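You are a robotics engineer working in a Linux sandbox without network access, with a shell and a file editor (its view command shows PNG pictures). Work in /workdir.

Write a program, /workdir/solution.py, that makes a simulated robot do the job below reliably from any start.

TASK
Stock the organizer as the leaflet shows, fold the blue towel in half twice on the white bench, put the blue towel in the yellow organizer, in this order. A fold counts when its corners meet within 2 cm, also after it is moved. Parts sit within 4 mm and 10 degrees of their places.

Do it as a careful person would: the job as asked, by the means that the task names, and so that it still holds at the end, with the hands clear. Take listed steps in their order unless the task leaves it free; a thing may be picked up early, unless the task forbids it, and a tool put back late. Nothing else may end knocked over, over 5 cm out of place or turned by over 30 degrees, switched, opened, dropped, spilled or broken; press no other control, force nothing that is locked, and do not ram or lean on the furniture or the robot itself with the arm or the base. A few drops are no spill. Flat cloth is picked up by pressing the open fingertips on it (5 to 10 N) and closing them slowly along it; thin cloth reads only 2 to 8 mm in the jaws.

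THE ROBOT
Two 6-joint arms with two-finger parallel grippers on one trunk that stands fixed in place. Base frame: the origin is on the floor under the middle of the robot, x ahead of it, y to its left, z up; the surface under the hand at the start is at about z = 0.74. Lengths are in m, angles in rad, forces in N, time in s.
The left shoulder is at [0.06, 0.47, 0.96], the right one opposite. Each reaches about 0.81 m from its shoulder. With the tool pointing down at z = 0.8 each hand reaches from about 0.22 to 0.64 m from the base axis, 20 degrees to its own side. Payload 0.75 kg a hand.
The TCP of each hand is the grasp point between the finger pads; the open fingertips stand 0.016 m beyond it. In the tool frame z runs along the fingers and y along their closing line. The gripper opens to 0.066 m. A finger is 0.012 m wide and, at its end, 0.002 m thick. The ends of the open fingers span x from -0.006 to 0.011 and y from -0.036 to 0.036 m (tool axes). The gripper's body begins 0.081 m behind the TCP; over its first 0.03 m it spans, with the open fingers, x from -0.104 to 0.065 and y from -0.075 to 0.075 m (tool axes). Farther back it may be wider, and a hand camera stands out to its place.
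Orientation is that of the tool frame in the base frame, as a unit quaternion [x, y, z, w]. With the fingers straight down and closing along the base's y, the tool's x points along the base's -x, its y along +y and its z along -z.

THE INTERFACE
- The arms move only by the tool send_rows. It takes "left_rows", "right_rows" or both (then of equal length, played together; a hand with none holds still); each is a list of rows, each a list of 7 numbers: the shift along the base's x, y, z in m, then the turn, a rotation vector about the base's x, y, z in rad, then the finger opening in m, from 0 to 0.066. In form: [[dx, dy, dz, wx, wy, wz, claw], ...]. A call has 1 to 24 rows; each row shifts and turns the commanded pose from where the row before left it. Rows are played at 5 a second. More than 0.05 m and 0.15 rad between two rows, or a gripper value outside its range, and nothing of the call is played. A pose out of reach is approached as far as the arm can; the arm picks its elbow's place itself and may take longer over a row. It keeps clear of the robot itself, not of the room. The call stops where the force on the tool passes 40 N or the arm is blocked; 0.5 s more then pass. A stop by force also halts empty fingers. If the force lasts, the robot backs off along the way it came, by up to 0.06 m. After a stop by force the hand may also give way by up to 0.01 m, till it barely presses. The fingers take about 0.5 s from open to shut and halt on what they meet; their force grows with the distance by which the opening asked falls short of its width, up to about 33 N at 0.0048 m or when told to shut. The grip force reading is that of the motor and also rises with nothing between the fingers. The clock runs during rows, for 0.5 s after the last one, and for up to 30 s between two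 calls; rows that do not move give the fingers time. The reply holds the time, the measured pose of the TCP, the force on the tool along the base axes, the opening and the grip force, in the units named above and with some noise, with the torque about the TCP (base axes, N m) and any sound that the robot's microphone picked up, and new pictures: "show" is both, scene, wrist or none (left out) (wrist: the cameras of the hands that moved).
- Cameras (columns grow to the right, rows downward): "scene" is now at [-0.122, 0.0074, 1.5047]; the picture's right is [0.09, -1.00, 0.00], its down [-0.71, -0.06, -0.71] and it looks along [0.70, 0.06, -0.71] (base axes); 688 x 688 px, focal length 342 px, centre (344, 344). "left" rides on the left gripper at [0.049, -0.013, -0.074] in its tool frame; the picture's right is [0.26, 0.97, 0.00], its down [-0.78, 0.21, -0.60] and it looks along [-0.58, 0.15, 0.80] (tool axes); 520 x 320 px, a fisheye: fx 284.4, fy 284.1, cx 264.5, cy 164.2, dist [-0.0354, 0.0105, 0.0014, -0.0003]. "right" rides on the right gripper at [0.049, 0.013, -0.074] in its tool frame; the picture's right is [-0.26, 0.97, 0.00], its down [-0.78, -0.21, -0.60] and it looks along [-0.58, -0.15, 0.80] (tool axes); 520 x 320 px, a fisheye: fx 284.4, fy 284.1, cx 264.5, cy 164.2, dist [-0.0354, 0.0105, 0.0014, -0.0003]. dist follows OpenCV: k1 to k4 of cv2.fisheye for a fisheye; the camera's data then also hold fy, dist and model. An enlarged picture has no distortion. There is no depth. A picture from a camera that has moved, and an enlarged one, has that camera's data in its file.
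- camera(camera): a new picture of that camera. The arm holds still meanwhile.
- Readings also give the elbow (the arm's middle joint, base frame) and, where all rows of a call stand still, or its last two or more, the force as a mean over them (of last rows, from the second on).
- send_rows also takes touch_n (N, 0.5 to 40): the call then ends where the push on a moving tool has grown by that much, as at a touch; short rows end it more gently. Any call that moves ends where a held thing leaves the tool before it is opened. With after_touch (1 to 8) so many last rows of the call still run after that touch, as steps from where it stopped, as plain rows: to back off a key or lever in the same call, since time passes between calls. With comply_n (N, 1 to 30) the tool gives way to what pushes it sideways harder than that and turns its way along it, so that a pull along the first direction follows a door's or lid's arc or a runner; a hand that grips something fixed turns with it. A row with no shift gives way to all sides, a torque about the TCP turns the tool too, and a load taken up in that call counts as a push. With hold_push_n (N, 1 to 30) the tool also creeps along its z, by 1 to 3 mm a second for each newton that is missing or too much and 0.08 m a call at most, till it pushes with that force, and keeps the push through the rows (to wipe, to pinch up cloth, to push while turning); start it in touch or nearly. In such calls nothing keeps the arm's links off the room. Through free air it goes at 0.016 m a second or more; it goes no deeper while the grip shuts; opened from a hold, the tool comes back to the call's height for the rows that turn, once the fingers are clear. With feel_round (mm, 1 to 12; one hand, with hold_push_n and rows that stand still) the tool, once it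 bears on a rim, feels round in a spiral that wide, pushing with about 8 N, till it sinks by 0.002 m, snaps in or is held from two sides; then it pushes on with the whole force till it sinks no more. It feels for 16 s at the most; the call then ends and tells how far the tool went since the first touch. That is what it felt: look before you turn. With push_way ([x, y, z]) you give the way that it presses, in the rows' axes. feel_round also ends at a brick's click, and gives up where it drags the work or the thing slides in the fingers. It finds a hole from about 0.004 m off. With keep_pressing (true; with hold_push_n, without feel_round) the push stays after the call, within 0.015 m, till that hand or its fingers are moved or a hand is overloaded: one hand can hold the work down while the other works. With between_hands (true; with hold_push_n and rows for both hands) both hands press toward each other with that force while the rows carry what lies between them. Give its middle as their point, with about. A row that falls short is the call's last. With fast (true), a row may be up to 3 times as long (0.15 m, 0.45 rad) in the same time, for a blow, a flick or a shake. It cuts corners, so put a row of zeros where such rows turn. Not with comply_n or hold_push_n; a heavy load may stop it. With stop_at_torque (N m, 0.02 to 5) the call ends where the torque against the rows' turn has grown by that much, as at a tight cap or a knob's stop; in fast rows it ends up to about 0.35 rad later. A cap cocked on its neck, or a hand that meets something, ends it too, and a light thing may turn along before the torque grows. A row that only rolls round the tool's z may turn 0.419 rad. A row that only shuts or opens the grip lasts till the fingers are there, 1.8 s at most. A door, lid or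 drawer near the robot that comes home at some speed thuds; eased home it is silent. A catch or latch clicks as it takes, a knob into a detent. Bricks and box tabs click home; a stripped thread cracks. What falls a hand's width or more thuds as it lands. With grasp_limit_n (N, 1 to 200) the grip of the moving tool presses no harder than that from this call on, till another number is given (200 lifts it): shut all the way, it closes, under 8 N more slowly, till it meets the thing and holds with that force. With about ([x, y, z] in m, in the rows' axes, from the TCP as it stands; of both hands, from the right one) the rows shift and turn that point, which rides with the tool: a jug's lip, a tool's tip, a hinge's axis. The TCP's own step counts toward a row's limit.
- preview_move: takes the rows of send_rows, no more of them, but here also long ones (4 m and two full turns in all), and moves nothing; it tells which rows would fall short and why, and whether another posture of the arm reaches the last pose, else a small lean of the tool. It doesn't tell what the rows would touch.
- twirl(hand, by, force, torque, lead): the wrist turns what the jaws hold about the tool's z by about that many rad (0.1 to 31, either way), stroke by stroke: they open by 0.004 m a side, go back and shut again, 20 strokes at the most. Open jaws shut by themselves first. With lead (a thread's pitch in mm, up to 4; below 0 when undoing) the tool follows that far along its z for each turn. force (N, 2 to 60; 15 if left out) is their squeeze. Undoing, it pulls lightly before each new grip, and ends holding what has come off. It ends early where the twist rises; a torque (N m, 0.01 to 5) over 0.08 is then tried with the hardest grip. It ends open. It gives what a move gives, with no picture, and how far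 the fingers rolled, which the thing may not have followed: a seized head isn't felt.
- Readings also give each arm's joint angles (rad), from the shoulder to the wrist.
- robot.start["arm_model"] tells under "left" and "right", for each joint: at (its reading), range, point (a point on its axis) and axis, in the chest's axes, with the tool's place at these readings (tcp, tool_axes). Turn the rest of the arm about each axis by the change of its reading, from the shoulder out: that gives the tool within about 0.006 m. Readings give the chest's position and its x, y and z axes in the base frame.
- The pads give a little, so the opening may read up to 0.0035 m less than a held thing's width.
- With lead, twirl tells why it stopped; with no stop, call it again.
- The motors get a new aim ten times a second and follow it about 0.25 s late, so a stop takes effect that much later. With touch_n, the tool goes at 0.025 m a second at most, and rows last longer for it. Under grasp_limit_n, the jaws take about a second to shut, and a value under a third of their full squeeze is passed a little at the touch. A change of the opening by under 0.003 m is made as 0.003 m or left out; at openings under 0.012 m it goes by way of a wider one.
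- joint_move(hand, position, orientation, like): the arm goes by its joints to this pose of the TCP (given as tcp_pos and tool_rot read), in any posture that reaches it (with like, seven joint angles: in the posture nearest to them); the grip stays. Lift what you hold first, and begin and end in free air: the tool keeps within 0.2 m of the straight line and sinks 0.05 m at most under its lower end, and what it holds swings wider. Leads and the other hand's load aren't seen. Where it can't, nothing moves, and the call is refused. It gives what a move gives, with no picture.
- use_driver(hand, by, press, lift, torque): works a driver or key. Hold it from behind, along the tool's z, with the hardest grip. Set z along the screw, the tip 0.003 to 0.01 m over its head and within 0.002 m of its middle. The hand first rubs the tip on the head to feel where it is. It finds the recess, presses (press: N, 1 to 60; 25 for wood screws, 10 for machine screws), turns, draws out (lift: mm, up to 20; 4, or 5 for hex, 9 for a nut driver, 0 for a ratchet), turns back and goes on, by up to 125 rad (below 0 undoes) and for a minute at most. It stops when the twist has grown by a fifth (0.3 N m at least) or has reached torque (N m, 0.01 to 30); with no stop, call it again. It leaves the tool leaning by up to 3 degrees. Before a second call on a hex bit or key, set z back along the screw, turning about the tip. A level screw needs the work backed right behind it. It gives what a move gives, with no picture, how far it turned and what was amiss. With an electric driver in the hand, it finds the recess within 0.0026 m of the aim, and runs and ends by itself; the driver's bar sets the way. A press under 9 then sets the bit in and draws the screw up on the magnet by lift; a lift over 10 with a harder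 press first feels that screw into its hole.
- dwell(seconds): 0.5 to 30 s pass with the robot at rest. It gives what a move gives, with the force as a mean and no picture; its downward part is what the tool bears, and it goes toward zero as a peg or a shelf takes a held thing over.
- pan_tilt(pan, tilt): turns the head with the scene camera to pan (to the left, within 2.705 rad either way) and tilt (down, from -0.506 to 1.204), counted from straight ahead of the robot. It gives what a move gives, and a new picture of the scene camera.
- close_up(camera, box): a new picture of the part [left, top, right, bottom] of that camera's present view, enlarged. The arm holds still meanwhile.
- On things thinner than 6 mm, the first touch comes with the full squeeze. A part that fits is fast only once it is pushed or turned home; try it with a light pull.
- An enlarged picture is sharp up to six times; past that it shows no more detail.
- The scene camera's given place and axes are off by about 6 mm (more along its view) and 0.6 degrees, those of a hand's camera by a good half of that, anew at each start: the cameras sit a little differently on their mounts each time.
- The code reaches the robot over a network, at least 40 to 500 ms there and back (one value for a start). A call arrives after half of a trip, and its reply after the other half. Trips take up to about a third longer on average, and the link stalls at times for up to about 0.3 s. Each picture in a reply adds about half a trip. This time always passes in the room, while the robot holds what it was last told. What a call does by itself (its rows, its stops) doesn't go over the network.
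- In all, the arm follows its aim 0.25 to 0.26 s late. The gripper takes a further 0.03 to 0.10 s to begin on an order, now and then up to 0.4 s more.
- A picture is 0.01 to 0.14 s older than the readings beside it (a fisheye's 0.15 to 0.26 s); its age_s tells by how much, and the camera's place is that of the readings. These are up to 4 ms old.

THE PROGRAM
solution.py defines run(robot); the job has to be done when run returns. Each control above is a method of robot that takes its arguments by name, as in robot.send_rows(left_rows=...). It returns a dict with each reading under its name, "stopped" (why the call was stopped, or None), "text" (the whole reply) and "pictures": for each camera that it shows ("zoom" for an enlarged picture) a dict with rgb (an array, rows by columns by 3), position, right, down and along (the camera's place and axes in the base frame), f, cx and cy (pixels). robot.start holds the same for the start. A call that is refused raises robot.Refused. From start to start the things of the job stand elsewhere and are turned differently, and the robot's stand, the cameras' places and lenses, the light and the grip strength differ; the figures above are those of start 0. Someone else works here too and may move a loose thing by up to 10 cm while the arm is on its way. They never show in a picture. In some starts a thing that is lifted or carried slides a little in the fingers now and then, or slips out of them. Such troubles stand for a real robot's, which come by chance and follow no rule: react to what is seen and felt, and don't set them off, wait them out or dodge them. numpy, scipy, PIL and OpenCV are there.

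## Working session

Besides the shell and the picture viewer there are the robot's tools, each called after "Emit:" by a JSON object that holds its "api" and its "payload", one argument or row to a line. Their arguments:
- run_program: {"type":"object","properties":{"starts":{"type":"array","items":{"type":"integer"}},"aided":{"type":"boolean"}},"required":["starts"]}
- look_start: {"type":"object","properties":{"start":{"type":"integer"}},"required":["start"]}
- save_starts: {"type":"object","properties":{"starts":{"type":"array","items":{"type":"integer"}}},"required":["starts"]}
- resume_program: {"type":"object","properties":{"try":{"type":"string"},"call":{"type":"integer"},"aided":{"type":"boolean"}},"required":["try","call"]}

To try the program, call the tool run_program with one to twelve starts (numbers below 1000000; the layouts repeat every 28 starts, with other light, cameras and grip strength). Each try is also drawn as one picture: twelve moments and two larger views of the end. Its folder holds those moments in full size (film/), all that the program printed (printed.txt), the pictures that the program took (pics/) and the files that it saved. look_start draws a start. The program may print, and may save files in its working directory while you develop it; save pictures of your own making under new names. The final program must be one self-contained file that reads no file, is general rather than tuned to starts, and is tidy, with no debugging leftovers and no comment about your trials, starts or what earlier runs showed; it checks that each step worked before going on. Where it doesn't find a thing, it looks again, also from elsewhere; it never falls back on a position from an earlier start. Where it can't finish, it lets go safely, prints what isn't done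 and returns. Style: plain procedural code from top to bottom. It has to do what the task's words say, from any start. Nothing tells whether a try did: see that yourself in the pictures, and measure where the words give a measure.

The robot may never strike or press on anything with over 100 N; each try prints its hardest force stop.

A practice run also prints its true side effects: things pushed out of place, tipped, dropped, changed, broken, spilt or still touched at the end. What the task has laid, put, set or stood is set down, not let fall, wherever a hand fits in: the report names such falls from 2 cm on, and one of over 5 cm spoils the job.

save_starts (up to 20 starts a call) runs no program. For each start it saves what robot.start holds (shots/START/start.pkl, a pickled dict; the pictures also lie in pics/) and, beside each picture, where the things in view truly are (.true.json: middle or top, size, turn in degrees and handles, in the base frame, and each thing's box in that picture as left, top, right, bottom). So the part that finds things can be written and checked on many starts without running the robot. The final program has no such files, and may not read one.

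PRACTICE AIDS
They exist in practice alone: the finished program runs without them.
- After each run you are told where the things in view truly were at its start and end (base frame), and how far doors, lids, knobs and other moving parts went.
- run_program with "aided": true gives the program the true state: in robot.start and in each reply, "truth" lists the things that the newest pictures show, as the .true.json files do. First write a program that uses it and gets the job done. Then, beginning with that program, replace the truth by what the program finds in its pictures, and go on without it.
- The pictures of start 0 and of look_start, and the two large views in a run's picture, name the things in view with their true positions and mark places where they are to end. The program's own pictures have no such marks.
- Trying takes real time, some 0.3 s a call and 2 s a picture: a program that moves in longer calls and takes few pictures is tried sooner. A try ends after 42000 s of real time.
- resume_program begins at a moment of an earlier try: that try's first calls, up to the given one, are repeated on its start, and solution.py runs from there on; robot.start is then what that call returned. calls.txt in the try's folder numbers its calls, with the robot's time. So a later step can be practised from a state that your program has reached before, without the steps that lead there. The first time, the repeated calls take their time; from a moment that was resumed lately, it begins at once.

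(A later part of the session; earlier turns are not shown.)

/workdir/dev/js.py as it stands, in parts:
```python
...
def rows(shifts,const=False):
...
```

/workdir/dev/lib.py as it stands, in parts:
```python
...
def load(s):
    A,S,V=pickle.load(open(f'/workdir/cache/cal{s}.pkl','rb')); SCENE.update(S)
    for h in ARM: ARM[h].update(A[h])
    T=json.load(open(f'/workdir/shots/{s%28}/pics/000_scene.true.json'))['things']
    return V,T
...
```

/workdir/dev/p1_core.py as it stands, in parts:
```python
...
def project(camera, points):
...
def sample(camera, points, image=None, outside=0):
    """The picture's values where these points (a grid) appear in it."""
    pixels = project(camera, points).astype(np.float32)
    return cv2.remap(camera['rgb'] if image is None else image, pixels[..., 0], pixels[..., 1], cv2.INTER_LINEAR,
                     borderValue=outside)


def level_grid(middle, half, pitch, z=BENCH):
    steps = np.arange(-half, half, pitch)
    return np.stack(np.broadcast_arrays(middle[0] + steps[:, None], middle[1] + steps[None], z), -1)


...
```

```bash
cd /workdir && cat dev/mm.py dev/x_resume.py dev/x_towel.py | cut -c1-220; ls runs/082_start7 | head -80 | tr '\n' ' '
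```

```text
# mm.py RUN cols size pattern... : montage of raw dumps, e.g. 0:hang_s 4:half:1
import sys,glob,pickle,cv2,numpy as np
sys.path.insert(0,'/workdir/dev')
exec(open('/workdir/dev/p1_core.py').read())
run,cols,size=sys.argv[1],int(sys.argv[2]),int(sys.argv[3]); ims=[]
for spec in sys.argv[4:]:
    s,tag,*k=spec.split(':'); F=sorted(glob.glob(f'/workdir/runs/{run}_start{s}/w*_{tag}.pkl')) if not tag.isdigit() else [f'/workdir/runs/{run}_start{s}/top{int(tag):02d}.pkl']
    for i,f in enumerate(F):
        if k and str(i) not in k[0].split(','): continue
        D=pickle.load(open(f,'rb')); c=D['cam']; im=c['rgb'][...,::-1].copy(); sc=size/max(im.shape[:2])
        im=cv2.resize(im,None,fx=sc,fy=sc,interpolation=cv2.INTER_AREA)
        if D.get('tc') is not None:
            for j,p in enumerate(D['tc']):
                u=tuple(int(v) for v in project(c,p)*sc); cv2.circle(im,u,2,(0,0,255),1); cv2.putText(im,str(j),(u[0]+3,u[1]),0,0.4,(0,0,255),1)
        cv2.putText(im,f'{s} {tag} {i}',(3,14),0,0.5,(0,255,0),1); ims.append(im)
H=max(i.shape[0] for i in ims); ims=[cv2.copyMakeBorder(i,0,H-i.shape[0],0,size-i.shape[1],0) for i in ims]
ims+=[ims[0]*0]*(-len(ims)%cols)
cv2.imwrite('/workdir/view/a.png',np.vstack([np.hstack(ims[i:i+cols]) for i in range(0,len(ims),cols)]))

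def resumed(robot, dumpfile):
    note(robot.start); note(robot.dwell(seconds=0.5))
    A,S,V=pickle.load(open('/workdir/cache/cal%d.pkl'%start_no(),'rb')); SCENE.update(S)
    for h in ARM: ARM[h]['error']=A[h]['error']; ARM[h]['fingers']=A[h]['fingers']; ARM[h]['grip']=min(ARM[h]['width'],OPEN)
    SCENE['picture']=note(robot.camera(camera='scene'))['pictures']['scene']
    D=pickle.load(open('/workdir/runs/'+dumpfile,'rb')); TOP.update(D['top']); ORGANIZER.update(D['org']); LEAFLET.update(D['leaf'])
    WHITE.update(scene=white_of(SCENE['bench']), left=white_of(V['left']), right=white_of(V['right']))
    OFFS.append((D['tc'][0]-np.array(D['truth']['own_corners'])[0])[:2]); TOWEL['middle']=D['tc'].mean(0)[:2]
def peek(robot, tag, hands=(), half=0.2, at_=None):
    p = np.mean([tcp(h)[0] for h in hands], 0) - [0, 0, 0.03] if at_ is None else at_
    dump(scene_zoom(robot, p, half), tag + '_s')
    for h in hands: dump(hand_view(robot, h), tag + '_' + h[0])
    log('  ', tag, mm(tc()) if 'blue towel' in TRUTH else '', [ARM[h]['width'] for h in hands], true_gaps())
def tell(robot, corner, tag, hands):
    def rel(p): return str(mm((p[:2] - corner[:2]) @ rot_z(corner[2])[:2, :2]) + mm(p[2] - BENCH)).replace(' ', '')
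    dump(scene_zoom(robot, on_organizer((-0.06, -0.07), CLOTH + 0.02, corner), 0.17), tag + '_s')
    for h in hands: dump(hand_view(robot, h), tag + '_' + h[0])
    log('      ' + tag, *[rel(tips(h)) for h in ARM if 'tip' in ARM[h]], '|', *[rel(p) for p in (tc() if 'blue towel' in TRUTH else [])])
def spread4():
    if 'blue towel' not in TRUTH: return ''
    T = tc(); return 'MAX %d' % (1e3 * norm(T[:, None] - T).max())
def from_above(robot, outline, tag, hand='left'):
    middle = at(box_of(outline)[0], CLOTH); yaw = bearing(middle - SHOULDER[hand]); axes = tool(yaw, -0.3)
    mount = ARM[hand]['camera']; position = middle + [0, 0, 0.27] - 0.08 * at(heading(yaw), 0) - axes @ mount['pos']
    while not reaches(hand, position, axes) and position[0] > 0.2:
        position = position - 0.01 * at(heading(yaw), 0); axes = rot(-0.035 * at(heading(yaw + np.pi / 2), 0)) @ axes
    move(robot, hand, position, axes, 0.048, grip=OPEN); dump(hand_view(robot, hand), tag + '_above')
def look_away(robot): robot.pan_tilt(pan=0.0, tilt=-0.5)
def corner_dumps(robot, tag):
    if 'blue towel' not in TRUTH: return
    T = tc(); done = []
    for p in T[np.argsort(T[:, 2])]:
        if any(norm(p - q) < 0.1 for q in done): continue
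        done.append(p); dump(scene_zoom(robot, at(p[:2] + 0.02 * unit(TOWEL['middle'] - p[:2]), CLOTH), 0.065), tag)
def pair_gap():
    T = tc(); D = norm(T[:, None] - T) + np.eye(4); return D.min(1).max()
def inspect(robot, point, inward, tag, hands, side=False):
    for hand in hands:
        mount = ARM[hand]['camera']; P = at(point + 0.012 * heading(inward), CLOTH + 0.004); out = bearing(P - SHOULDER[hand]); opts = []
        for yaw in out + np.arange(-2.2, 2.21, 0.2):
            for lean in np.arange(-0.3, 0.71, 0.1):
                axes = tool(yaw, lean); pos = P - axes @ (mount['pos'] + 0.155 * rays(mount, np.array([264., 85])))
                if reaches(hand, pos, axes, 0.57) and pos[2] > BENCH + 0.06: opts.append((0.3 * abs(wrap(yaw - inward)) + abs(lean + 0.1), pos, axes))
        if not opts: continue
        _, pos, axes = min(opts, key=lambda o: o[0])
        move_through(robot, hand, [(at(pos, 0.9), axes), (pos, axes)], 0.048, grip=OPEN); dump(hand_view(robot, hand), tag + '_top')
        for k, (yaw, lean) in enumerate(((inward + 0.5, 0.85), (inward, 0.5)) if side else ()):
            axes = tool(yaw, lean); pos = at(point - 0.03 * heading(yaw), BENCH + 0.04)
            if reaches(hand, pos, axes): move(robot, hand, pos, axes, 0.048); dump(hand_view(robot, hand), tag + '_low%d' % k)
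            else: log('   no low view', k)
        return

def mm(v, d=0): return ((np.asarray(v) * 1e3).round(d) if d else (np.asarray(v) * 1e3).round().astype(int)).ravel().tolist()
OFFS = []
def tc(): return corners() + (at(np.median(OFFS, 0), 0) if OFFS else 0)
def learn_offset(outline):
    C = outline_corners(outline)
    for p in corners():
        c = min(C, key=lambda c: norm(c['point'] - p[:2]))
        if p[2] < 0.7425 and abs(c['angle'] - 1.57) < 0.3 and norm(c['point'] - p[:2]) < 0.018: OFFS.append(c['point'] - 0.001 * c['inward'] - p[:2])
def nearest_true(p):
    if 'blue towel' not in TRUTH: return ''
    k = np.argmin(norm(tc() - p)); return 'c%d%s' % (k, str(mm(tc()[k] - p)).replace(' ', ''))
def true_gaps():
    if 'blue towel' not in TRUTH: return ''
    T = tc(); return ' '.join('%d-%d%s' % (j, i, str(mm(T[j] - T[i])).replace(' ', '')) for i in range(4) for j in range(4) if (T[i][2], i) < (T[j][2], j) and norm(T[i] - T[j]) < 0.07)
def snap(tag,arrows=(),mid=(0.52,0.2),half=0.33):
    cam=TOWEL['camera']; g=level_grid(mid,half,0.001,0.743); im=sample(cam,g)[::-1,::-1,::-1].copy()
    px=lambda q:(int((mid[1]+half-q[1])*1e3),int((mid[0]+half-q[0])*1e3)); T=TRUTH.get('blue towel')
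    for k,p in enumerate(tc() if T else []):
        u=px(on_level(cam['pos'],unit(p-cam['pos']),0.743))
        cv2.circle(im,u,3,(0,0,255),1); cv2.putText(im,'%d:%d'%(k,round((p[2]-0.74)*1e3)),(u[0]+5,u[1]),0,0.7,(0,0,255),2)
    for a,b in arrows: cv2.arrowedLine(im,px(a),px(b),(0,160,0),2,tipLength=0.08)
    cv2.putText(im,'s%d.%d %s'%(start_no(),SHOT[0],tag),(5,36),0,1.2,(0,100,0),3)
    cv2.imwrite('top%02d.png'%SHOT[0],im); dump(cam,tag,'top%02d.pkl'%SHOT[0]); SHOT[0]+=1
    log('TOP',SHOT[0]-1,tag,T and T['lies_open'],T and mm(tc()))
def dump(cam,tag,fn=None,**more):
    if fn is None: fn='w%03d_%s.pkl'%(KEPT[0],tag); KEPT[0]+=1
    T=TRUTH.get('blue towel')
    pickle.dump(dict(more,arm={h:{k:v for k,v in ARM[h].items() if k in ('tip','yaw','lean','pitch','inner','grip','slack')} for h in ARM},cam=cam,tag=tag,truth=T,tc=T and tc(),top={k:v for k,v in TOP.items() if k not in
def wide(robot, tag, z=0.9):
    cam = scene_zoom(robot, at(fold_corner() + [0.07, 0.16], z), 0.25); dump(cam, tag); log('  ', tag, mm(tc()) if 'blue towel' in TRUTH else '', [ARM[h]['width'] for h in ARM], true_gaps())
calls.txt film film.png log.txt pics printed.txt solution.py top00.pkl top00.png top01.pkl top01.png top02.pkl top02.png top03.pkl top03.png top04.pkl top04.png top05.pkl top05.png top06.pkl top06.png top07.pkl top07.png top08.pkl top08.png top09.pkl top09.png top10.pkl top10.png top11.pkl top11.png top12.pkl top12.png top13.pkl top13.png top14.pkl top14.png top15.pkl top15.png top16.pkl top16.png top17.pkl top17.png top18.pkl top18.png top19.pkl top19.png top20.pkl top20.png top21.pkl top21.png top22.pkl top22.png top23.pkl top23.png top24.pkl top24.png w000_cast_s.pkl w001_side_l.pkl w002_side_r.pkl w003_hang0_s.pkl w004_hang1_s.pkl w005_landed_s.pkl w006_F1c.pkl w007_F1c.pkl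 w008_cast_s.pkl w009_side_l.pkl w010_side_r.pkl w011_hang0_s.pkl w012_hang1_s.pkl w013_landed_s.pkl w014_F1c.pkl w015_F1c.pkl w016_cast_s.pkl w017_cast_s.pkl w018_cast_s.pkl w019_cast_s.pkl w020_cast_s.pkl w021_cast_s.pkl w022_cast_s.pkl 
```

```bash
cd /workdir && cat > dev/f1v.py <<'E'
# f1v.py RUN start:topidx:k ... rows: before, hang1, landed, after
import sys,glob,pickle,cv2,numpy as np
exec(open('/workdir/dev/p1_core.py').read())
run=sys.argv[1]; size=250; rows=[]
def pic(f,lab):
    D=pickle.load(open(f,'rb')); c=D['cam']; im=c['rgb'][...,::-1].copy(); sc=size/max(im.shape[:2])
    g=im.astype(np.float32); blue=(g[...,0]>1.25*g[...,2]+4); 
    hp=g-cv2.GaussianBlur(g,(0,0),12); im=np.where(blue[...,None],np.clip(g+0.8*hp.clip(-25,25),0,255),g).astype(np.uint8)
    im=cv2.resize(im,(size,size),interpolation=cv2.INTER_AREA)
    if D.get('tc') is not None:
        for j,p in enumerate(D['tc']):
            u=tuple(int(v) for v in project(c,p)*sc); cv2.circle(im,u,2,(0,0,255),1); cv2.putText(im,str(j),(u[0]+3,u[1]),0,0.4,(0,0,255),1)
    cv2.putText(im,lab,(3,14),0,0.5,(0,255,0),1); return im
for spec in sys.argv[2:]:
    s,t,k=spec.split(':'); d=f'/workdir/runs/{run}_start{s}/'; t=int(t); k=int(k)
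    rows.append(np.hstack([pic(d+'top%02d.pkl'%t,spec),pic(sorted(glob.glob(d+'w*_hang1_s.pkl'))[k],''),pic(sorted(glob.glob(d+'w*_landed_s.pkl'))[k],''),pic(d+'top%02d.pkl'%(t+1),'')]))
rows+=[rows[0]*0]*(len(rows)%2); n=len(rows)//2
cv2.imwrite('/workdir/view/a.png',np.hstack([np.vstack(rows[:n]),np.vstack(rows[n:])]))
E
python3 dev/f1v.py 082 0:4:0 2:10:0 2:17:1 21:24:1 6:10:0 6:13:1 6:20:2 6:23:3 7:2:0 7:5:1 7:15:2 8:2:0
```

```text
(no output)
```

View /workdir/view/a.png

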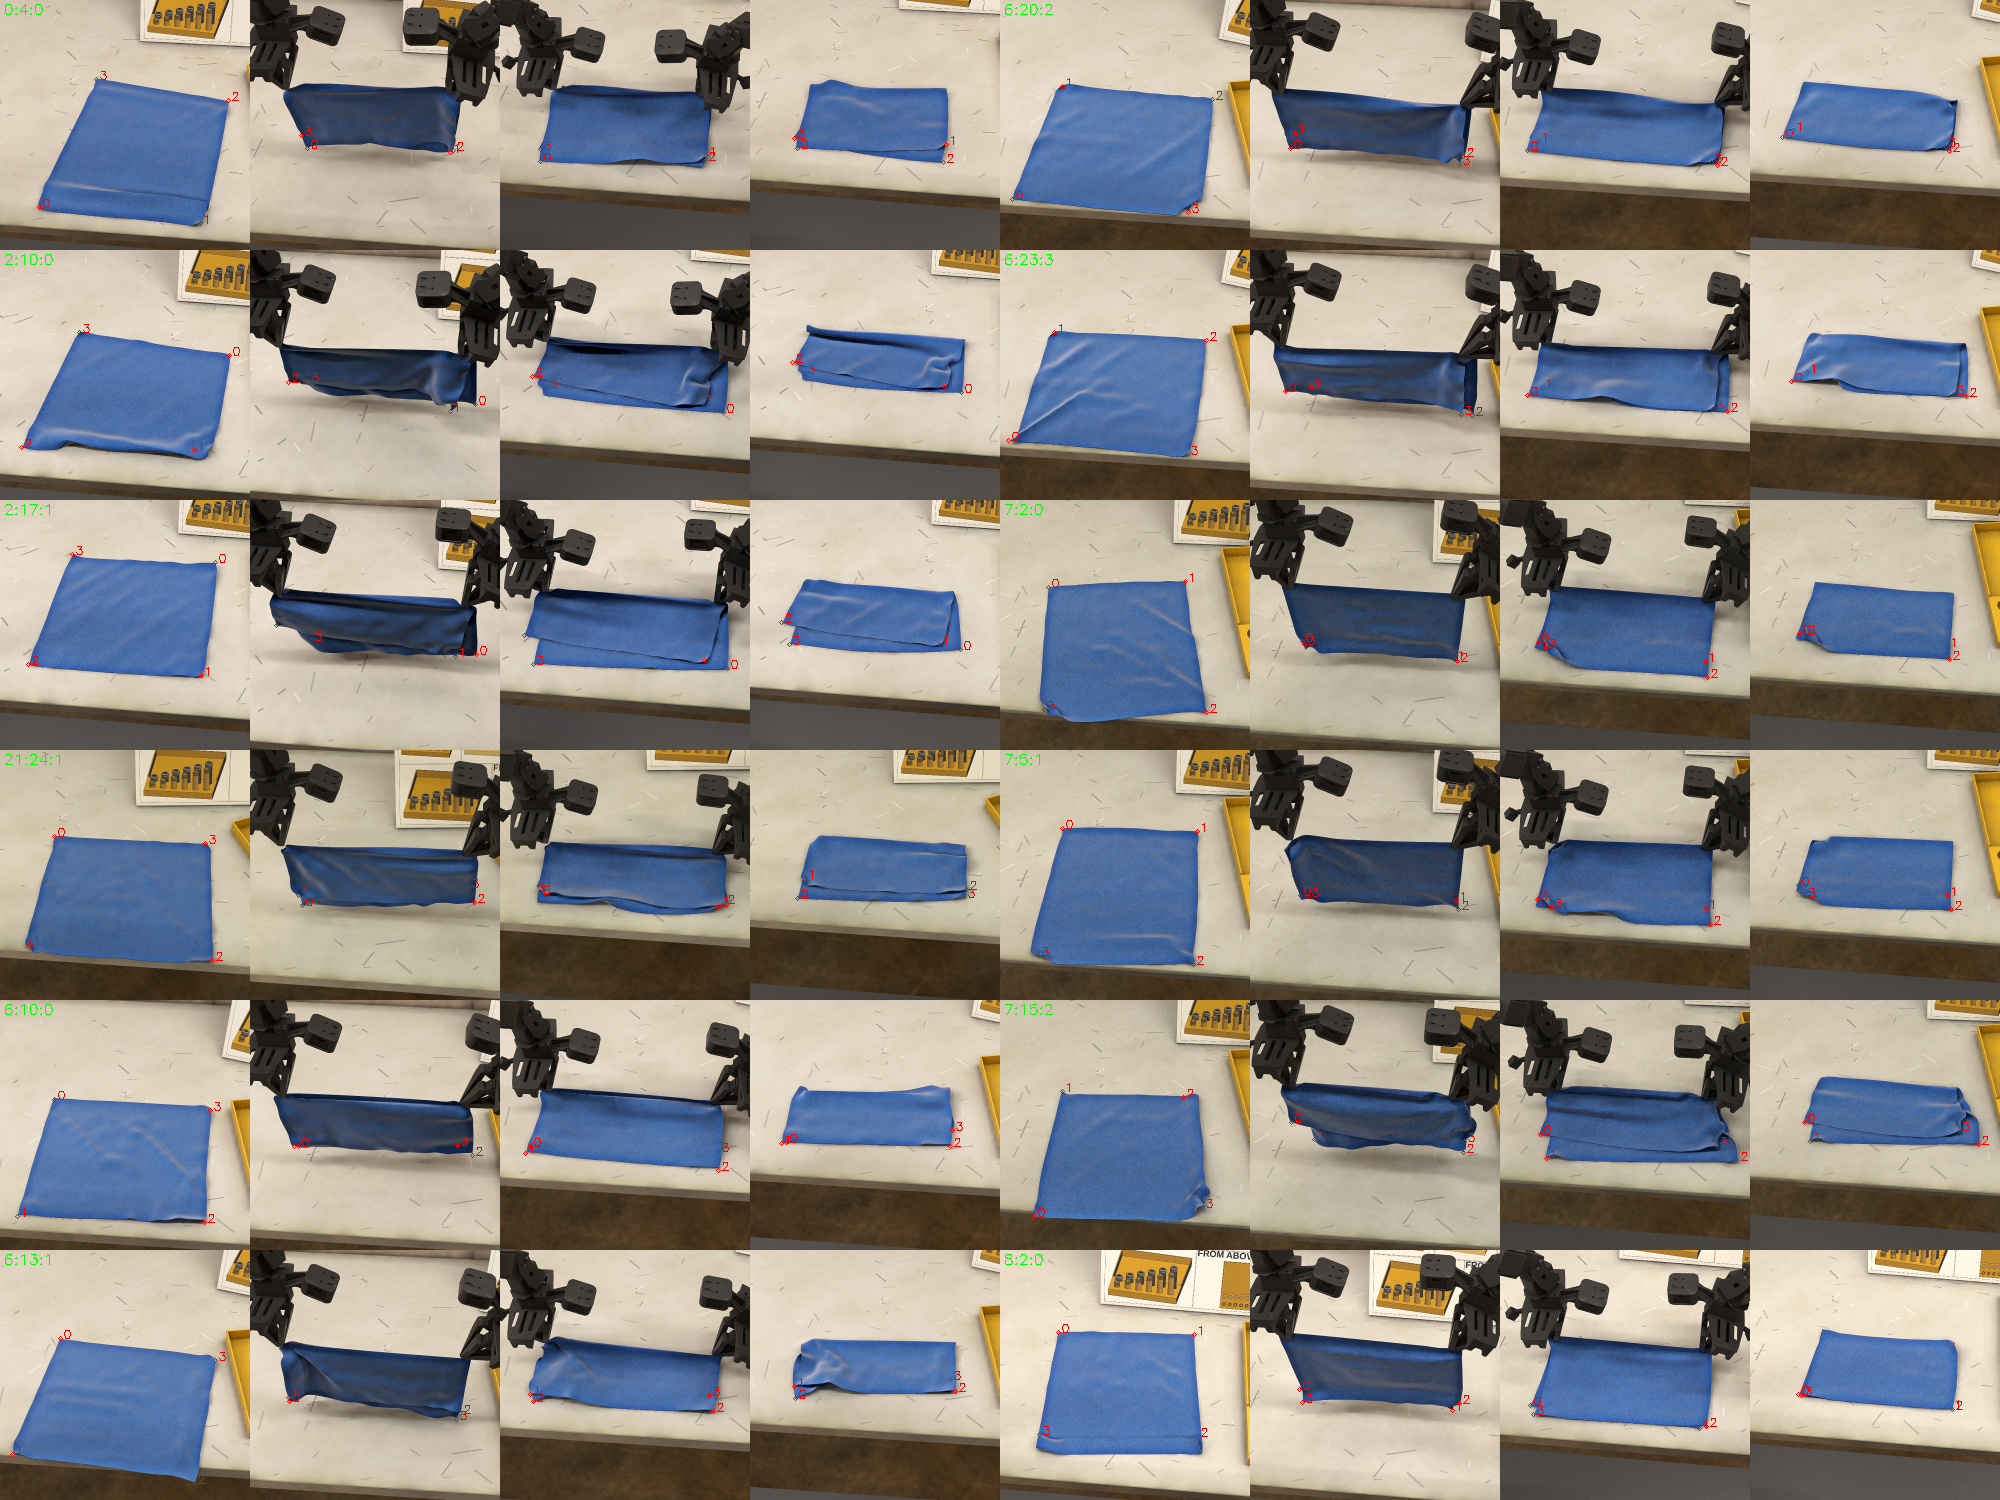

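```bash
cd /workdir && for s in 0 2 3 6 7 8 9 21; do echo "== $s"; awk '/TOP [0-9]+ fold/{print prev; p=1} /   half /{prev=$0} p{print} /FOLD1/{p=0}' runs/082_start$s/log.txt | grep -v -E "quick|down|fit|F1 |hangj|hang0" | cut -c1-175; done | head -170
```

```text
== 0
273    half [288] [6, 0] [3] [330]
273 TOP 4 fold 0.95 [288, 275, 750, 275, -4, 754, 570, -53, 741, 614, 234, 741]
280    side edge left [0] [447, 262]
280    side edge right [-2] [401, -29]
288     closed ('left', 0.0015, 'c0[-132,45,-4]') ('right', 0.0, 'c1[-141,23,13]')
298   STOP row 9 (right hand): the held thing left the tool; the commanded pose is [-0.7, 1.5, -0.8] [9.7, 13.0, 2.5]
301     closed ('right', 0.0025, 'c1[-126,1,12]')
301    middle [3, -19, 8] [6, 22, 2] [0.0, 0.1] [-21]
308    hang1 [407, 290, 789, 399, 24, 812, 433, 18, 774, 434, 306, 794] [] 3-0[27,16,5] 1-2[-34,6,38]
317    landed [298, 296, 743, 319, 14, 760, 321, 15, 741, 323, 304, 741] [] 1-2[-2,-1,19] 0-3[-25,-8,2]
327 FOLD1 3-0[21,11,0] 1-2[29,-4,18] True
== 2
590    half [324] [5, 4] [3] [297]
590 TOP 10 fold 0.93 [544, -29, 741, 312, 28, 741, 291, 333, 742, 571, 291, 754]
596    side edge left [-1] [433, 316]
596    side edge right [-1] [393, -15]
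604     closed ('left', 0.0, 'c2[-124,28,-2]') ('right', 0.0018, 'c1[-67,20,-3]')
617     closed ('left', 0.0021, 'c2[-104,32,-4]')
617    middle [3, -19, 7] [5, 19, 8] [0.0, 0.14] [-15]
624    hang1 [421, -2, 787, 381, 41, 815, 422, 344, 816, 452, 321, 787] [] 1-0[-40,43,28] 2-3[-30,23,29]
632    landed [321, 2, 741, 328, 39, 753, 365, 348, 744, 346, 318, 741] [] 1-0[7,37,12] 2-3[19,30,3]
642 FOLD1 1-0[3,34,12] 2-3[20,30,4] False
872    half [324] [1, 6] [3] [301]
872 TOP 17 fold 0.98 [599, 1, 754, 313, 14, 749, 312, 337, 744, 602, 324, 751]
879    side edge left [-1] [450, 336]
879    side edge right [-2] [454, 4]
886   STOP row 8 (left hand): the held thing left the tool; the commanded pose is  [-2.6, 1.3, 3.7] [-12.1, -13.6, 0.7]
889     closed ('left', 0.0, 'c2[-121,22,-4]') ('right', 0.002, 'c1[-113,-17,6]')
898     closed ('left', 0.0021, 'c2[-80,33,-1]')
898    middle [-1, -15, 4] [7, 25, 4] [0.0, 0.48] [-20]
905    hang1 [420, -5, 789, 406, 34, 797, 417, 359, 838, 437, 313, 778] [] 1-0[-14,39,8]
913    landed [308, -5, 743, 315, 34, 752, 347, 358, 741, 290, 324, 741] [] 1-0[7,39,9] 3-2[-57,-34,0]
923 FOLD1 1-0[2,40,11] 2-3[47,30,2] False
998    half [329] [6, 5] [3] [301]
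998 TOP 20 fold 1.0 [279, 8, 741, 564, -16, 741, 596, 317, 741, 314, 320, 741]
1004    side edge left [-2] [450, 325]
1004    side edge right [-1] [419, -3]
1012     closed ('left', 0.0024, 'c3[-112,11,-6]') ('right', 0.0024, 'c1[113,-26,-2]')
1012    middle [-5, -15, 7] [2, 16, 3] [0.0, 0.28] [-12]
1018    hang1 [431, 11, 804, 429, 20, 792, 424, 345, 793, 422, 334, 801] [] 0-1[2,-9,12] 3-2[-2,-11,8]
1026    landed [320, 12, 747, 318, 18, 748, 321, 350, 741, 321, 334, 742] [] 1-0[-2,6,1] 3-2[0,-16,1]
1036 FOLD1 0-1[-2,-4,2] 3-2[2,-12,2] True
== 3
494    half [331] [4, 3] [3] [293]
494 TOP 12 fold 0.96 [567, -28, 741, 282, 3, 753, 297, 320, 748, 580, 300, 751]
499    side edge left [-1] [440, 311]
499    side edge right [0] [421, -15]
504   STOP row 4 (left hand): the held thing left the tool; the commanded pose is  [1.9, -0.4, 2.0] [1.2, 1.5, 2.7]
515     closed ('left', 0.0023, 'c3[120,12,3]') ('right', 0.0024, 'c1[-124,-11,1]')
515    middle [5, -18, 8] [4, 24, 2] [0.0, 0.24] [-27]
521    hang1 [422, 19, 792, 409, 18, 792, 408, 344, 789, 438, 329, 793] [] 1-0[-13,-1,0] 3-2[30,-15,4]
528    landed [324, 9, 745, 314, 13, 744, 313, 343, 750, 323, 339, 741] [] 0-1[10,-4,1] 2-3[-10,4,9]
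537 FOLD1 1-0[-7,3,0] 2-3[-6,4,9] True
== 6
403    half [325] [5, 1] [1] [299]
403 TOP 10 fold 0.98 [662, 347, 744, 369, 341, 741, 376, 16, 751, 661, 19, 741]
409    side edge left [0] [515, 347]
409    side edge right [-1] [518, 20]
418     closed ('left', 0.0019, 'c0[115,24,-1]') ('right', 0.0019, 'c3[108,-16,-3]')
418    middle [-1, -18, 5] [0, 18, 4] [0.0, 0.64] [-20]
423    hang1 [503, 333, 783, 499, 339, 786, 497, 7, 795, 511, 36, 805] [] 1-0[-4,6,3] 3-2[14,29,10]
430    landed [408, 345, 741, 393, 349, 741, 385, 15, 743, 420, 17, 747] [] 1-0[-15,4,0] 3-2[35,2,4]
440 FOLD1 1-0[-4,9,0] 3-2[38,-2,4] False
520    half [324] [7, 1] [2] [301]
520 TOP 13 fold 0.99 [637, 329, 742, 345, 345, 741, 313, 22, 740, 602, -3, 741]
526    side edge left [-1] [485, 339]
526    side edge right [0] [462, 7]
533   STOP row 8 (left hand): the held thing left the tool; the commanded pose is  [-4.3, 0.8, 3.2] [-10.3, -9.3, 0.8]
536     closed ('left', 0.0017, 'c1[-98,18,-6]') ('right', 0.0017, 'c2[-108,-20,0]')
536    middle [7, -21, 7] [8, 21, 4] [0.0, 0.52] [-21]
542    hang1 [504, 355, 763, 476, 339, 809, 489, 28, 779, 502, 35, 746] [] 1-0[-28,-16,46] 2-3[-13,-7,33]
549    landed [398, 337, 741, 412, 346, 741, 395, 25, 752, 436, 34, 741] [] 1-0[14,9,0] 2-3[-41,-9,11]
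559 FOLD1 1-0[26,8,3] 2-3[-37,-11,11] False
787    half [320] [5, 9] [3] [300]
787 TOP 20 fold 0.99 [356, 351, 741, 634, 326, 753, 633, 8, 741, 354, 37, 741]
794    side edge left [0] [499, 345]
794    side edge right [-1] [483, 12]
804     closed ('left', 0.0023, 'c1[117,3,8]') ('right', 0.0019, 'c3[-116,-7,7]')
804    middle [1, -17, 4] [3, 23, 3] [0.0, 0.64] [-17]
809    hang1 [495, 345, 783, 522, 341, 796, 514, 22, 770, 471, 28, 799] [] 1-0[27,-4,13] 3-2[-43,6,29]
816    landed [398, 346, 744, 421, 333, 741, 395, 17, 741, 393, 27, 752] [] 0-1[-23,13,3] 3-2[-2,10,11]
819   STOP row 5 (right hand): the held thing left the tool; the commanded pose is [2.3, 0.1, -0.1] [11.7, 7.8, -2.0]
828 FOLD1 0-1[-21,16,2] 3-2[3,9,12] True
928    half [323] [3, 8] [3] [296]
928 TOP 23 fold 0.95 [350, 360, 754, 622, 347, 754, 639, 27, 741, 349, 43, 749]
934    side edge left [-4] [487, 355]
934    side edge right [-1] [493, 30]
942     closed ('left', 0.0017, 'c0[-86,34,2]') ('right', 0.0021, 'c3[-101,-7,6]')
942    middle [4, -23, 4] [1, 18, 3] [0.0, 0.64] [-27]
948    hang1 [493, 350, 804, 531, 316, 777, 480, 6, 787, 463, 26, 809] [] 0-1[-38,34,27] 3-2[-17,20,22]
954    landed [409, 349, 744, 429, 329, 743, 402, 1, 745, 401, 26, 751] [] 0-1[-20,20,1] 3-2[-1,25,6]
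964 FOLD1 1-0[21,-27,4] 3-2[-2,25,7] False
== 7
161    half [290] [4, 5] [5] [333]
161 TOP 2 fold 0.97 [585, 335, 741, 628, 43, 741, 308, -12, 746, 287, 266, 753]
166    side edge left [0] [423, 306]
166    side edge right [0] [463, 16]
178     closed ('left', 0.0024, 'c3[-118,-15,5]') ('right', 0.0022, 'c2[-139,-44,-1]')
178    middle [6, -20, 8] [-2, 19, 2] [0.0, 0.64] [-21]
182    hang1 [460, 305, 780, 445, 15, 774, 439, 9, 776, 432, 289, 807] [] 3-0[-28,-16,27] 2-1[-6,-6,2]
189    landed [365, 307, 741, 349, 14, 741, 318, 8, 741, 346, 287, 756] [] 3-0[-19,-20,15] 2-1[-31,-6,0]
199 FOLD1 3-0[-10,-18,15] 2-1[-31,-6,0] False
271    half [291] [2, 8] [3] [336]
271 TOP 5 fold 0.98 [614, 317, 742, 619, 23, 752, 298, 13, 753, 300, 287, 742]
278    side edge left [1] [451, 311]
278    side edge right [1] [459, 12]
290     closed ('left', 0.0015, 'c3[-136,-10,-8]') ('right', 0.0022, 'c1[144,-1,10]')
290    middle [-1, -15, 9] [-2, 12, 2] [0.0, 0.58] [-3]
295    hang1 [452, 306, 780, 460, 13, 783, 444, 8, 777, 439, 284, 796] [] 3-0[-13,-22,16] 1-2[16,5,6]
301    landed [352, 305, 741, 355, 11, 741, 321, 3, 747, 329, 272, 756] [] 3-0[-23,-33,15] 2-1[-34,-8,6]
310 FOLD1 3-0[-26,-22,3] 2-1[-34,-8,7] False
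741    half [288] [6, 2] [5] [302]
741 TOP 15 fold 0.89 [279, 289, 742, 570, 307, 749, 578, 52, 741, 319, 0, 742]
747    side edge left [-2] [399, 301]
747    side edge right [-5] [416, 7]
752   STOP row 7 (left hand): the held thing left the tool; the commanded pose is  [0.3, 0.5, 3.0] [-1.7, -1.8, 1.3]
755     closed ('left', 0.0022, 'c0[-102,15,-6]') ('right', 0.0033, 'c3[-77,-40,-2]')
755    middle [4, -19, 9] [3, 24, 3] [0.0, 0.34] [-23]
760    hang1 [452, 310, 844, 466, 281, 782, 454, 0, 786, 430, 0, 846] [] 0-1[-14,29,62] 3-2[-24,0,60]
766    landed [381, 308, 743, 332, 284, 746, 350, -41, 750, 382, -4, 742] [] 1-0[-49,-24,3] 2-3[-32,-37,8]
775 FOLD1 1-0[-46,-24,4] 2-3[-33,-39,4] False
== 8
128    half [291] [2, 4] [3] [303]
128 TOP 2 fold 0.9 [592, 304, 741, 614, 10, 741, 346, -8, 758, 329, 275, 751]
133    side edge left [-1] [427, 288]
133    side edge right [0] [444, -5]
140     closed ('left', 0.0026, 'c3[-81,7,4]') ('right', 0.0021, 'c2[-82,-19,15]')
140    middle [4, -18, 6] [1, 20, 1] [0.0, 0.4] [-19]
145    hang1 [428, 310, 784, 411, 19, 776, 411, 7, 797, 398, 296, 785] [] 3-0[-30,-14,1] 2-1[0,-12,21]
151    landed [304, 315, 744, 287, 22, 742, 293, 11, 741, 286, 303, 747] [] 3-0[-18,-12,3] 1-2[-6,11,1]
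160 FOLD1 3-0[-4,-7,3] 2-1[-3,-1,1] True
== 9
185    half [331] [7, 5] [4] [300]
185 TOP 2 fold 0.91 [600, -36, 741, 345, -34, 748, 322, 282, 708, 593, 298, 742]
191    side edge left [-2] [449, 288]
191    side edge right [-3] [457, -31]
200     closed ('left', 0.0023, 'c3[124,25,-6]') ('right', 0.0022, 'c1[-121,-27,-1]')
200    middle [5, -19, 8] [3, 19, 2] [0.0, 0.32] [-32]
207    hang1 [493, -28, 794, 491, -30, 793, 487, 303, 790, 499, 300, 791] [] 0-1[2,2,1] 3-2[12,-3,1]
216    landed [402, -32, 743, 395, -32, 744, 395, 301, 745, 405, 301, 741] [] 1-0[-7,0,1] 2-3[-10,0,4]
226 FOLD1 1-0[-6,0,2] 2-3[-6,2,4] True
== 21
635    half [332] [3, 5] [4] [301]
635 TOP 15 fold 0.94 [360, 300, 753, 640, 283, 742, 629, -51, 747, 339, -16, 738]
640    side edge left [-2] [494, 284]
640    side edge right [2] [486, -42]
649     closed ('left', 0.0016, 'c0[-120,32,3]') ('right', 0.0024, 'c3[-127,-1,-1]')
649    middle [-3, -16, 3] [-1, 12, 2] [0.0, 0.42] [-13]
653    hang1 [489, 308, 780, 531, 290, 787, 515, -31, 783, 492, -18, 779] [] 1-0[42,-18,7] 2-3[23,-13,4]
660    landed [389, 308, 747, 404, 299, 741, 398, -33, 741, 389, -22, 745] [] 0-1[-15,9,6] 3-2[-9,11,4]
668 FOLD1 0-1[-13,8,6] 3-2[-6,11,5] False
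1017    half [326] [8, 1] [2] [297]
1017 TOP 24 fold 0.99 [643, 295, 742, 361, 275, 752, 356, -46, 750, 639, -30, 751]
1023    side edge left [-2] [492, 290]
1023    side edge right [1] [495, -44]
1030     closed ('left', 0.0019, 'c1[-115,-5,4]') ('right', 0.0024, 'c2[-92,-31,1]')
1030    middle [0, -21, 8] [0, 21, 3] [0.0, 0.48] [-18]
1034    hang1 [504, 284, 755, 480, 275, 811, 491, -42, 808, 537, -32, 797] [] 1-0[-24,-9,56] 2-3[-46,-10,11]
1040    landed [415, 283, 741, 419, 275, 761, 412, -41, 754, 415, -31, 741] [] 1-0[4,-8,20] 2-3[-3,-10,13]
1043   STOP row 4 (left hand): the held thing left the tool; the commanded pose is  [7.0, -1.1, 0.1] [-1.7, -0.1, 0.6]
1051 FOLD1 1-0[41,-8,12] 2-3[10,-2,13] False
```

```bash
cd /workdir && for s in 2 3 8 9; do echo "== $s"; awk '/   over /{p=1} p{print} /IRONED/{p=0}' runs/082_start$s/log.txt | grep -v -E "quick|down|fit|TOP" | cut -c1-175; done; python3 dev/mm.py 082 6 320 3:over_l 3:held_l 3:near_l:1 3:low2_l 3:F2c 3:F2ic 8:over_l 8:held_l 8:near_l:1 8:low2_l 8:F2c 8:F2ic 9:over_l 9:held_l 9:near_l:1 9:low2_l 9:F2c:0 9:F2ic:0 2:over_l 2:held_l 2:near_l:1 2:low2_l 2:F2c
```

```text
== 2
1070    over ([2, -7], 'c1[0,2,3]')
1078     closed ('left', 0.0099, 'c1[-4,7,12]') ('right', 0.0034, 'c1[-4,97,13]')
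1078    insets [26, 119] [18]
1080    far end [526, 157, -52] 41.0 c2[-2,0,-1]
1081       held [-278,-31,84] [-273,-130,82] | [-280,-5,104] [-309,-69,-7] [-2,0,1] [-13,-4,3]
1086    corner ([-2, -2], 'c2[0,1,-1]')
1088    corner ([0, 0], 'c2[1,1,-1]')
1090       low2 [-32,-24,13] [-30,-120,18] | [-32,2,31] [-129,-80,19] [0,4,1] [-10,0,3]
1100 FOLD2 MAX 142 0-2[-11,-3,21] 3-2[-10,-4,1] 0-3[-1,1,20] True
1107 GIVEUP time limit
== 3
607    over ([8, -6], 'c0[-6,-1,5]')
613     closed ('left', 0.0045, 'c0[-17,19,-2]') ('right', 0.003, 'c0[-16,106,2]')
613    insets [28, 119] [14]
615    far end [514, 180, 26] 41.2 c3[-6,-1,-1]
616       held [-270,-29,84] [-275,-121,86] | [-281,-7,87] [-273,-19,116] [1,0,8] [-6,-1,1]
620    corner ([6, -4], 'c2[-4,4,6]')
622    corner ([-1, -1], 'c2[-3,5,7]')
624       low2 [-31,-29,17] [-31,-116,19] | [-41,-4,21] [-21,-19,51] [-3,6,9] [-10,5,1]
633 FOLD2 MAX 28 0-1[-2,-2,5] 2-1[-19,13,4] 3-1[-26,12,0] 0-2[17,-15,1] 0-3[24,-14,5] 2-3[7,1,4] True
659 IRONED MAX 28 2-0[-17,14,1] 0-1[-2,-3,2] 2-1[-19,11,3] 3-1[-26,11,0] 0-3[24,-14,2] 2-3[7,0,3] True
== 8
195    over ([7, -3], 'c1[0,-1,-1]')
202     closed ('left', 0.0029, 'c1[0,18,11]') ('right', 0.0034, 'c1[9,129,15]')
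202    insets [25, 140] [25]
204    far end [473, 184, -21] 37.9 c0[0,-1,1]
206       held [-228,-32,86] [-226,-146,86] | [0,-2,3] [-228,-13,97] [-238,-9,95] [-7,1,6]
210    corner ([-1, -2], 'c0[0,2,1]')
212    corner ([0, 0], 'c0[0,1,1]')
214       low2 [-30,-26,16] [-30,-139,16] | [1,2,2] [-27,-6,25] [-38,-4,27] [-4,4,3]
224 FOLD2 MAX 89 1-0[-52,-15,20] 2-0[34,3,1] 3-0[-4,2,1] 3-2[-38,-1,0] 1-3[-48,-17,19] False
251 IRONED MAX 40 1-0[-2,-7,20] 2-0[33,0,0] 3-0[-5,1,1] 1-2[-35,-7,20] 3-2[-38,1,1] 1-3[3,-8,19] True
== 9
263    over ([-2, 2], 'c0[-3,-2,-1]')
271     closed ('left', 0.0082, 'c0[-7,17,-3]') ('right', 0.0032, 'c0[6,114,-2]')
271    insets [25, 125] [23]
274    far end [526, 133, -52] 41.3 c2[-2,2,2]
276       held [-276,-36,86] [-276,-139,85] | [-283,-22,79] [-293,-15,89] [-2,2,4] [-4,-1,1]
280    corner ([1, -2], 'c3[-4,1,-1]')
283    corner ([0, 0], 'c3[-4,1,-1]')
286       low2 [-29,-26,19] [-30,-125,15] | [-49,-9,10] [-33,-13,18] [-3,4,4] [-4,1,1]
296 FOLD2 MAX 47 1-0[40,-8,16] 0-2[-47,-4,5] 1-2[-7,-12,21] 0-3[-45,-1,7] 1-3[-5,-9,23] 2-3[2,3,2] False
309    no low view 1
323 IRONED MAX 47 1-0[41,-12,16] 0-2[-47,0,5] 1-2[-6,-12,21] 0-3[-45,3,7] 1-3[-4,-9,23] 2-3[2,3,2] False
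```

View /workdir/view/a.png

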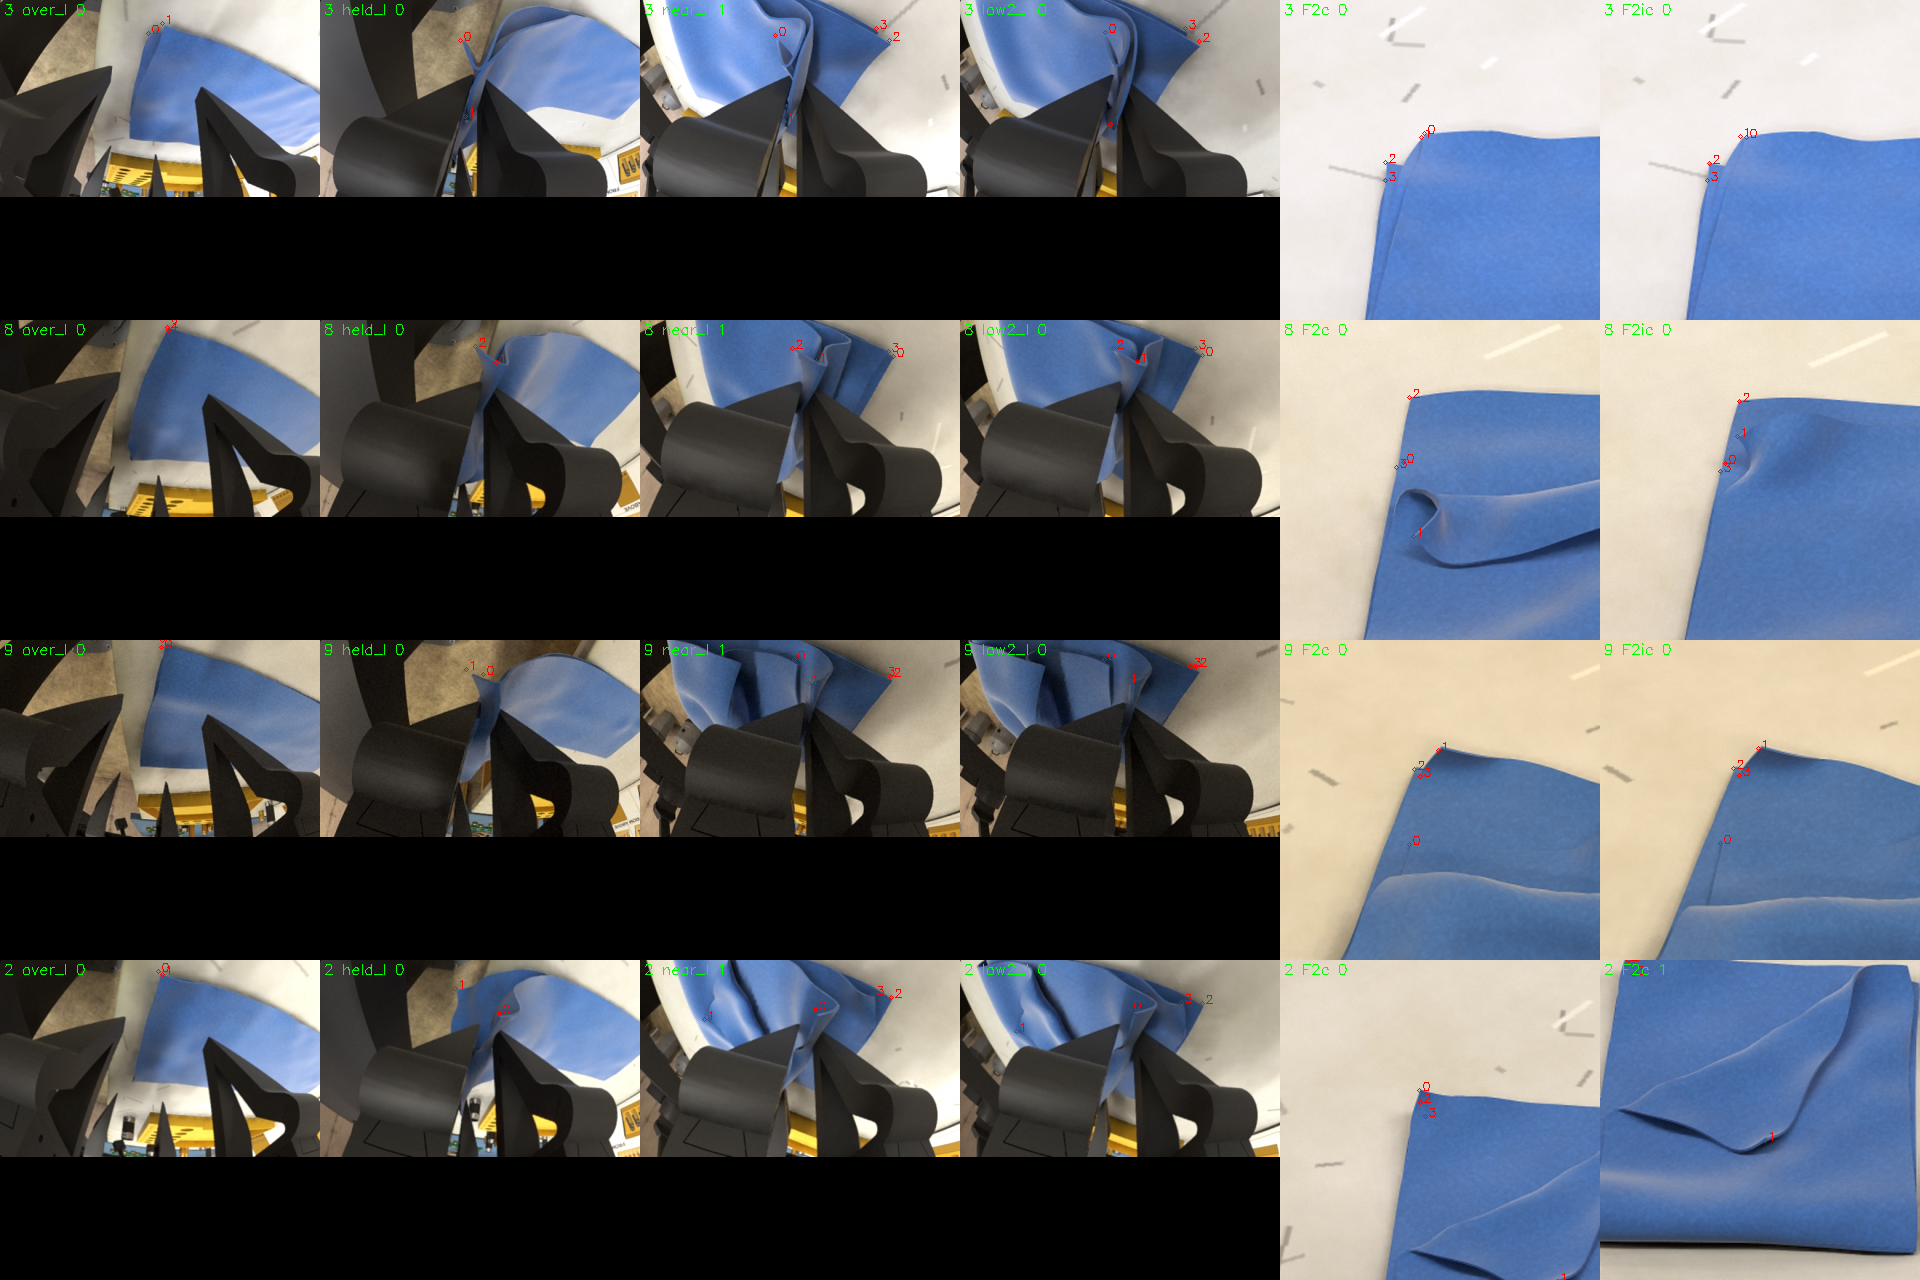

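```bash
cd /workdir && head -30 dev/cloth.py | cut -c1-160; cat > dev/fac.py <<'E'
import sys,glob,pickle,cv2,numpy as np
exec(open('/workdir/dev/p1_core.py').read())
ims=[]
for f in ['082_start6/top23','082_start7/top02','082_start0/top13','082_start4/top11']:
    D=pickle.load(open('/workdir/runs/'+f+'.pkl','rb')); c=D['cam']; T=D['tc']; m=T.mean(0)[:2]
    g=level_grid(m,0.2,0.0005,0.743); im=sample(c,g)[::-1,::-1].astype(np.float32).mean(2)
    s=cv2.GaussianBlur(im,(0,0),3.0); hp=(s-cv2.GaussianBlur(im,(0,0),25))
    ims.append(np.clip(128+hp*14,0,255).astype(np.uint8))
cv2.imwrite('/workdir/view/a.png',np.vstack([np.hstack(ims[:2]),np.hstack(ims[2:])]))
E
python3 dev/fac.py
```

```text
# local cloth model (dev only): XPBD grid with plastic hinges, bench + self friction. z=0 is the bench.
import sys; sys.path.insert(0,'/workdir/dev')
import numpy as np,cv2,jit
SRC='''
cnt=0
for b in range(NB):
    c=0.0*G
    for k in range(BL[b,0],BL[b,1]):
        q=(X[T[k,0]]+X[T[k,1]]+X[T[k,2]])*0.33333333
        TC[k]=q
        c+=q
    BC[b]=c*BW[b]
for i in range(N):
    p=X[i]
    for b in range(NB):
        d=p-BC[b]
        if dot(d,d)<BR2:
            for k in range(BL[b,0],BL[b,1]):
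                d=p-TC[k]
                if dot(d,d)<TR2 and cnt<19000:
                    q=U[i]-TU[k]
                    if dot(q,q)>NEAR2:
                        p0=X[T[k,0]]
                        e1=X[T[k,1]]-p0
                        e2=X[T[k,2]]-p0
                        n=cross(e1,e2)
                        nn=1.0/dot(n,n)
                        d=p-p0
                        h=dot(d,n)*sqrt(nn)
                        u=dot(cross(d,e2),n)*nn
```

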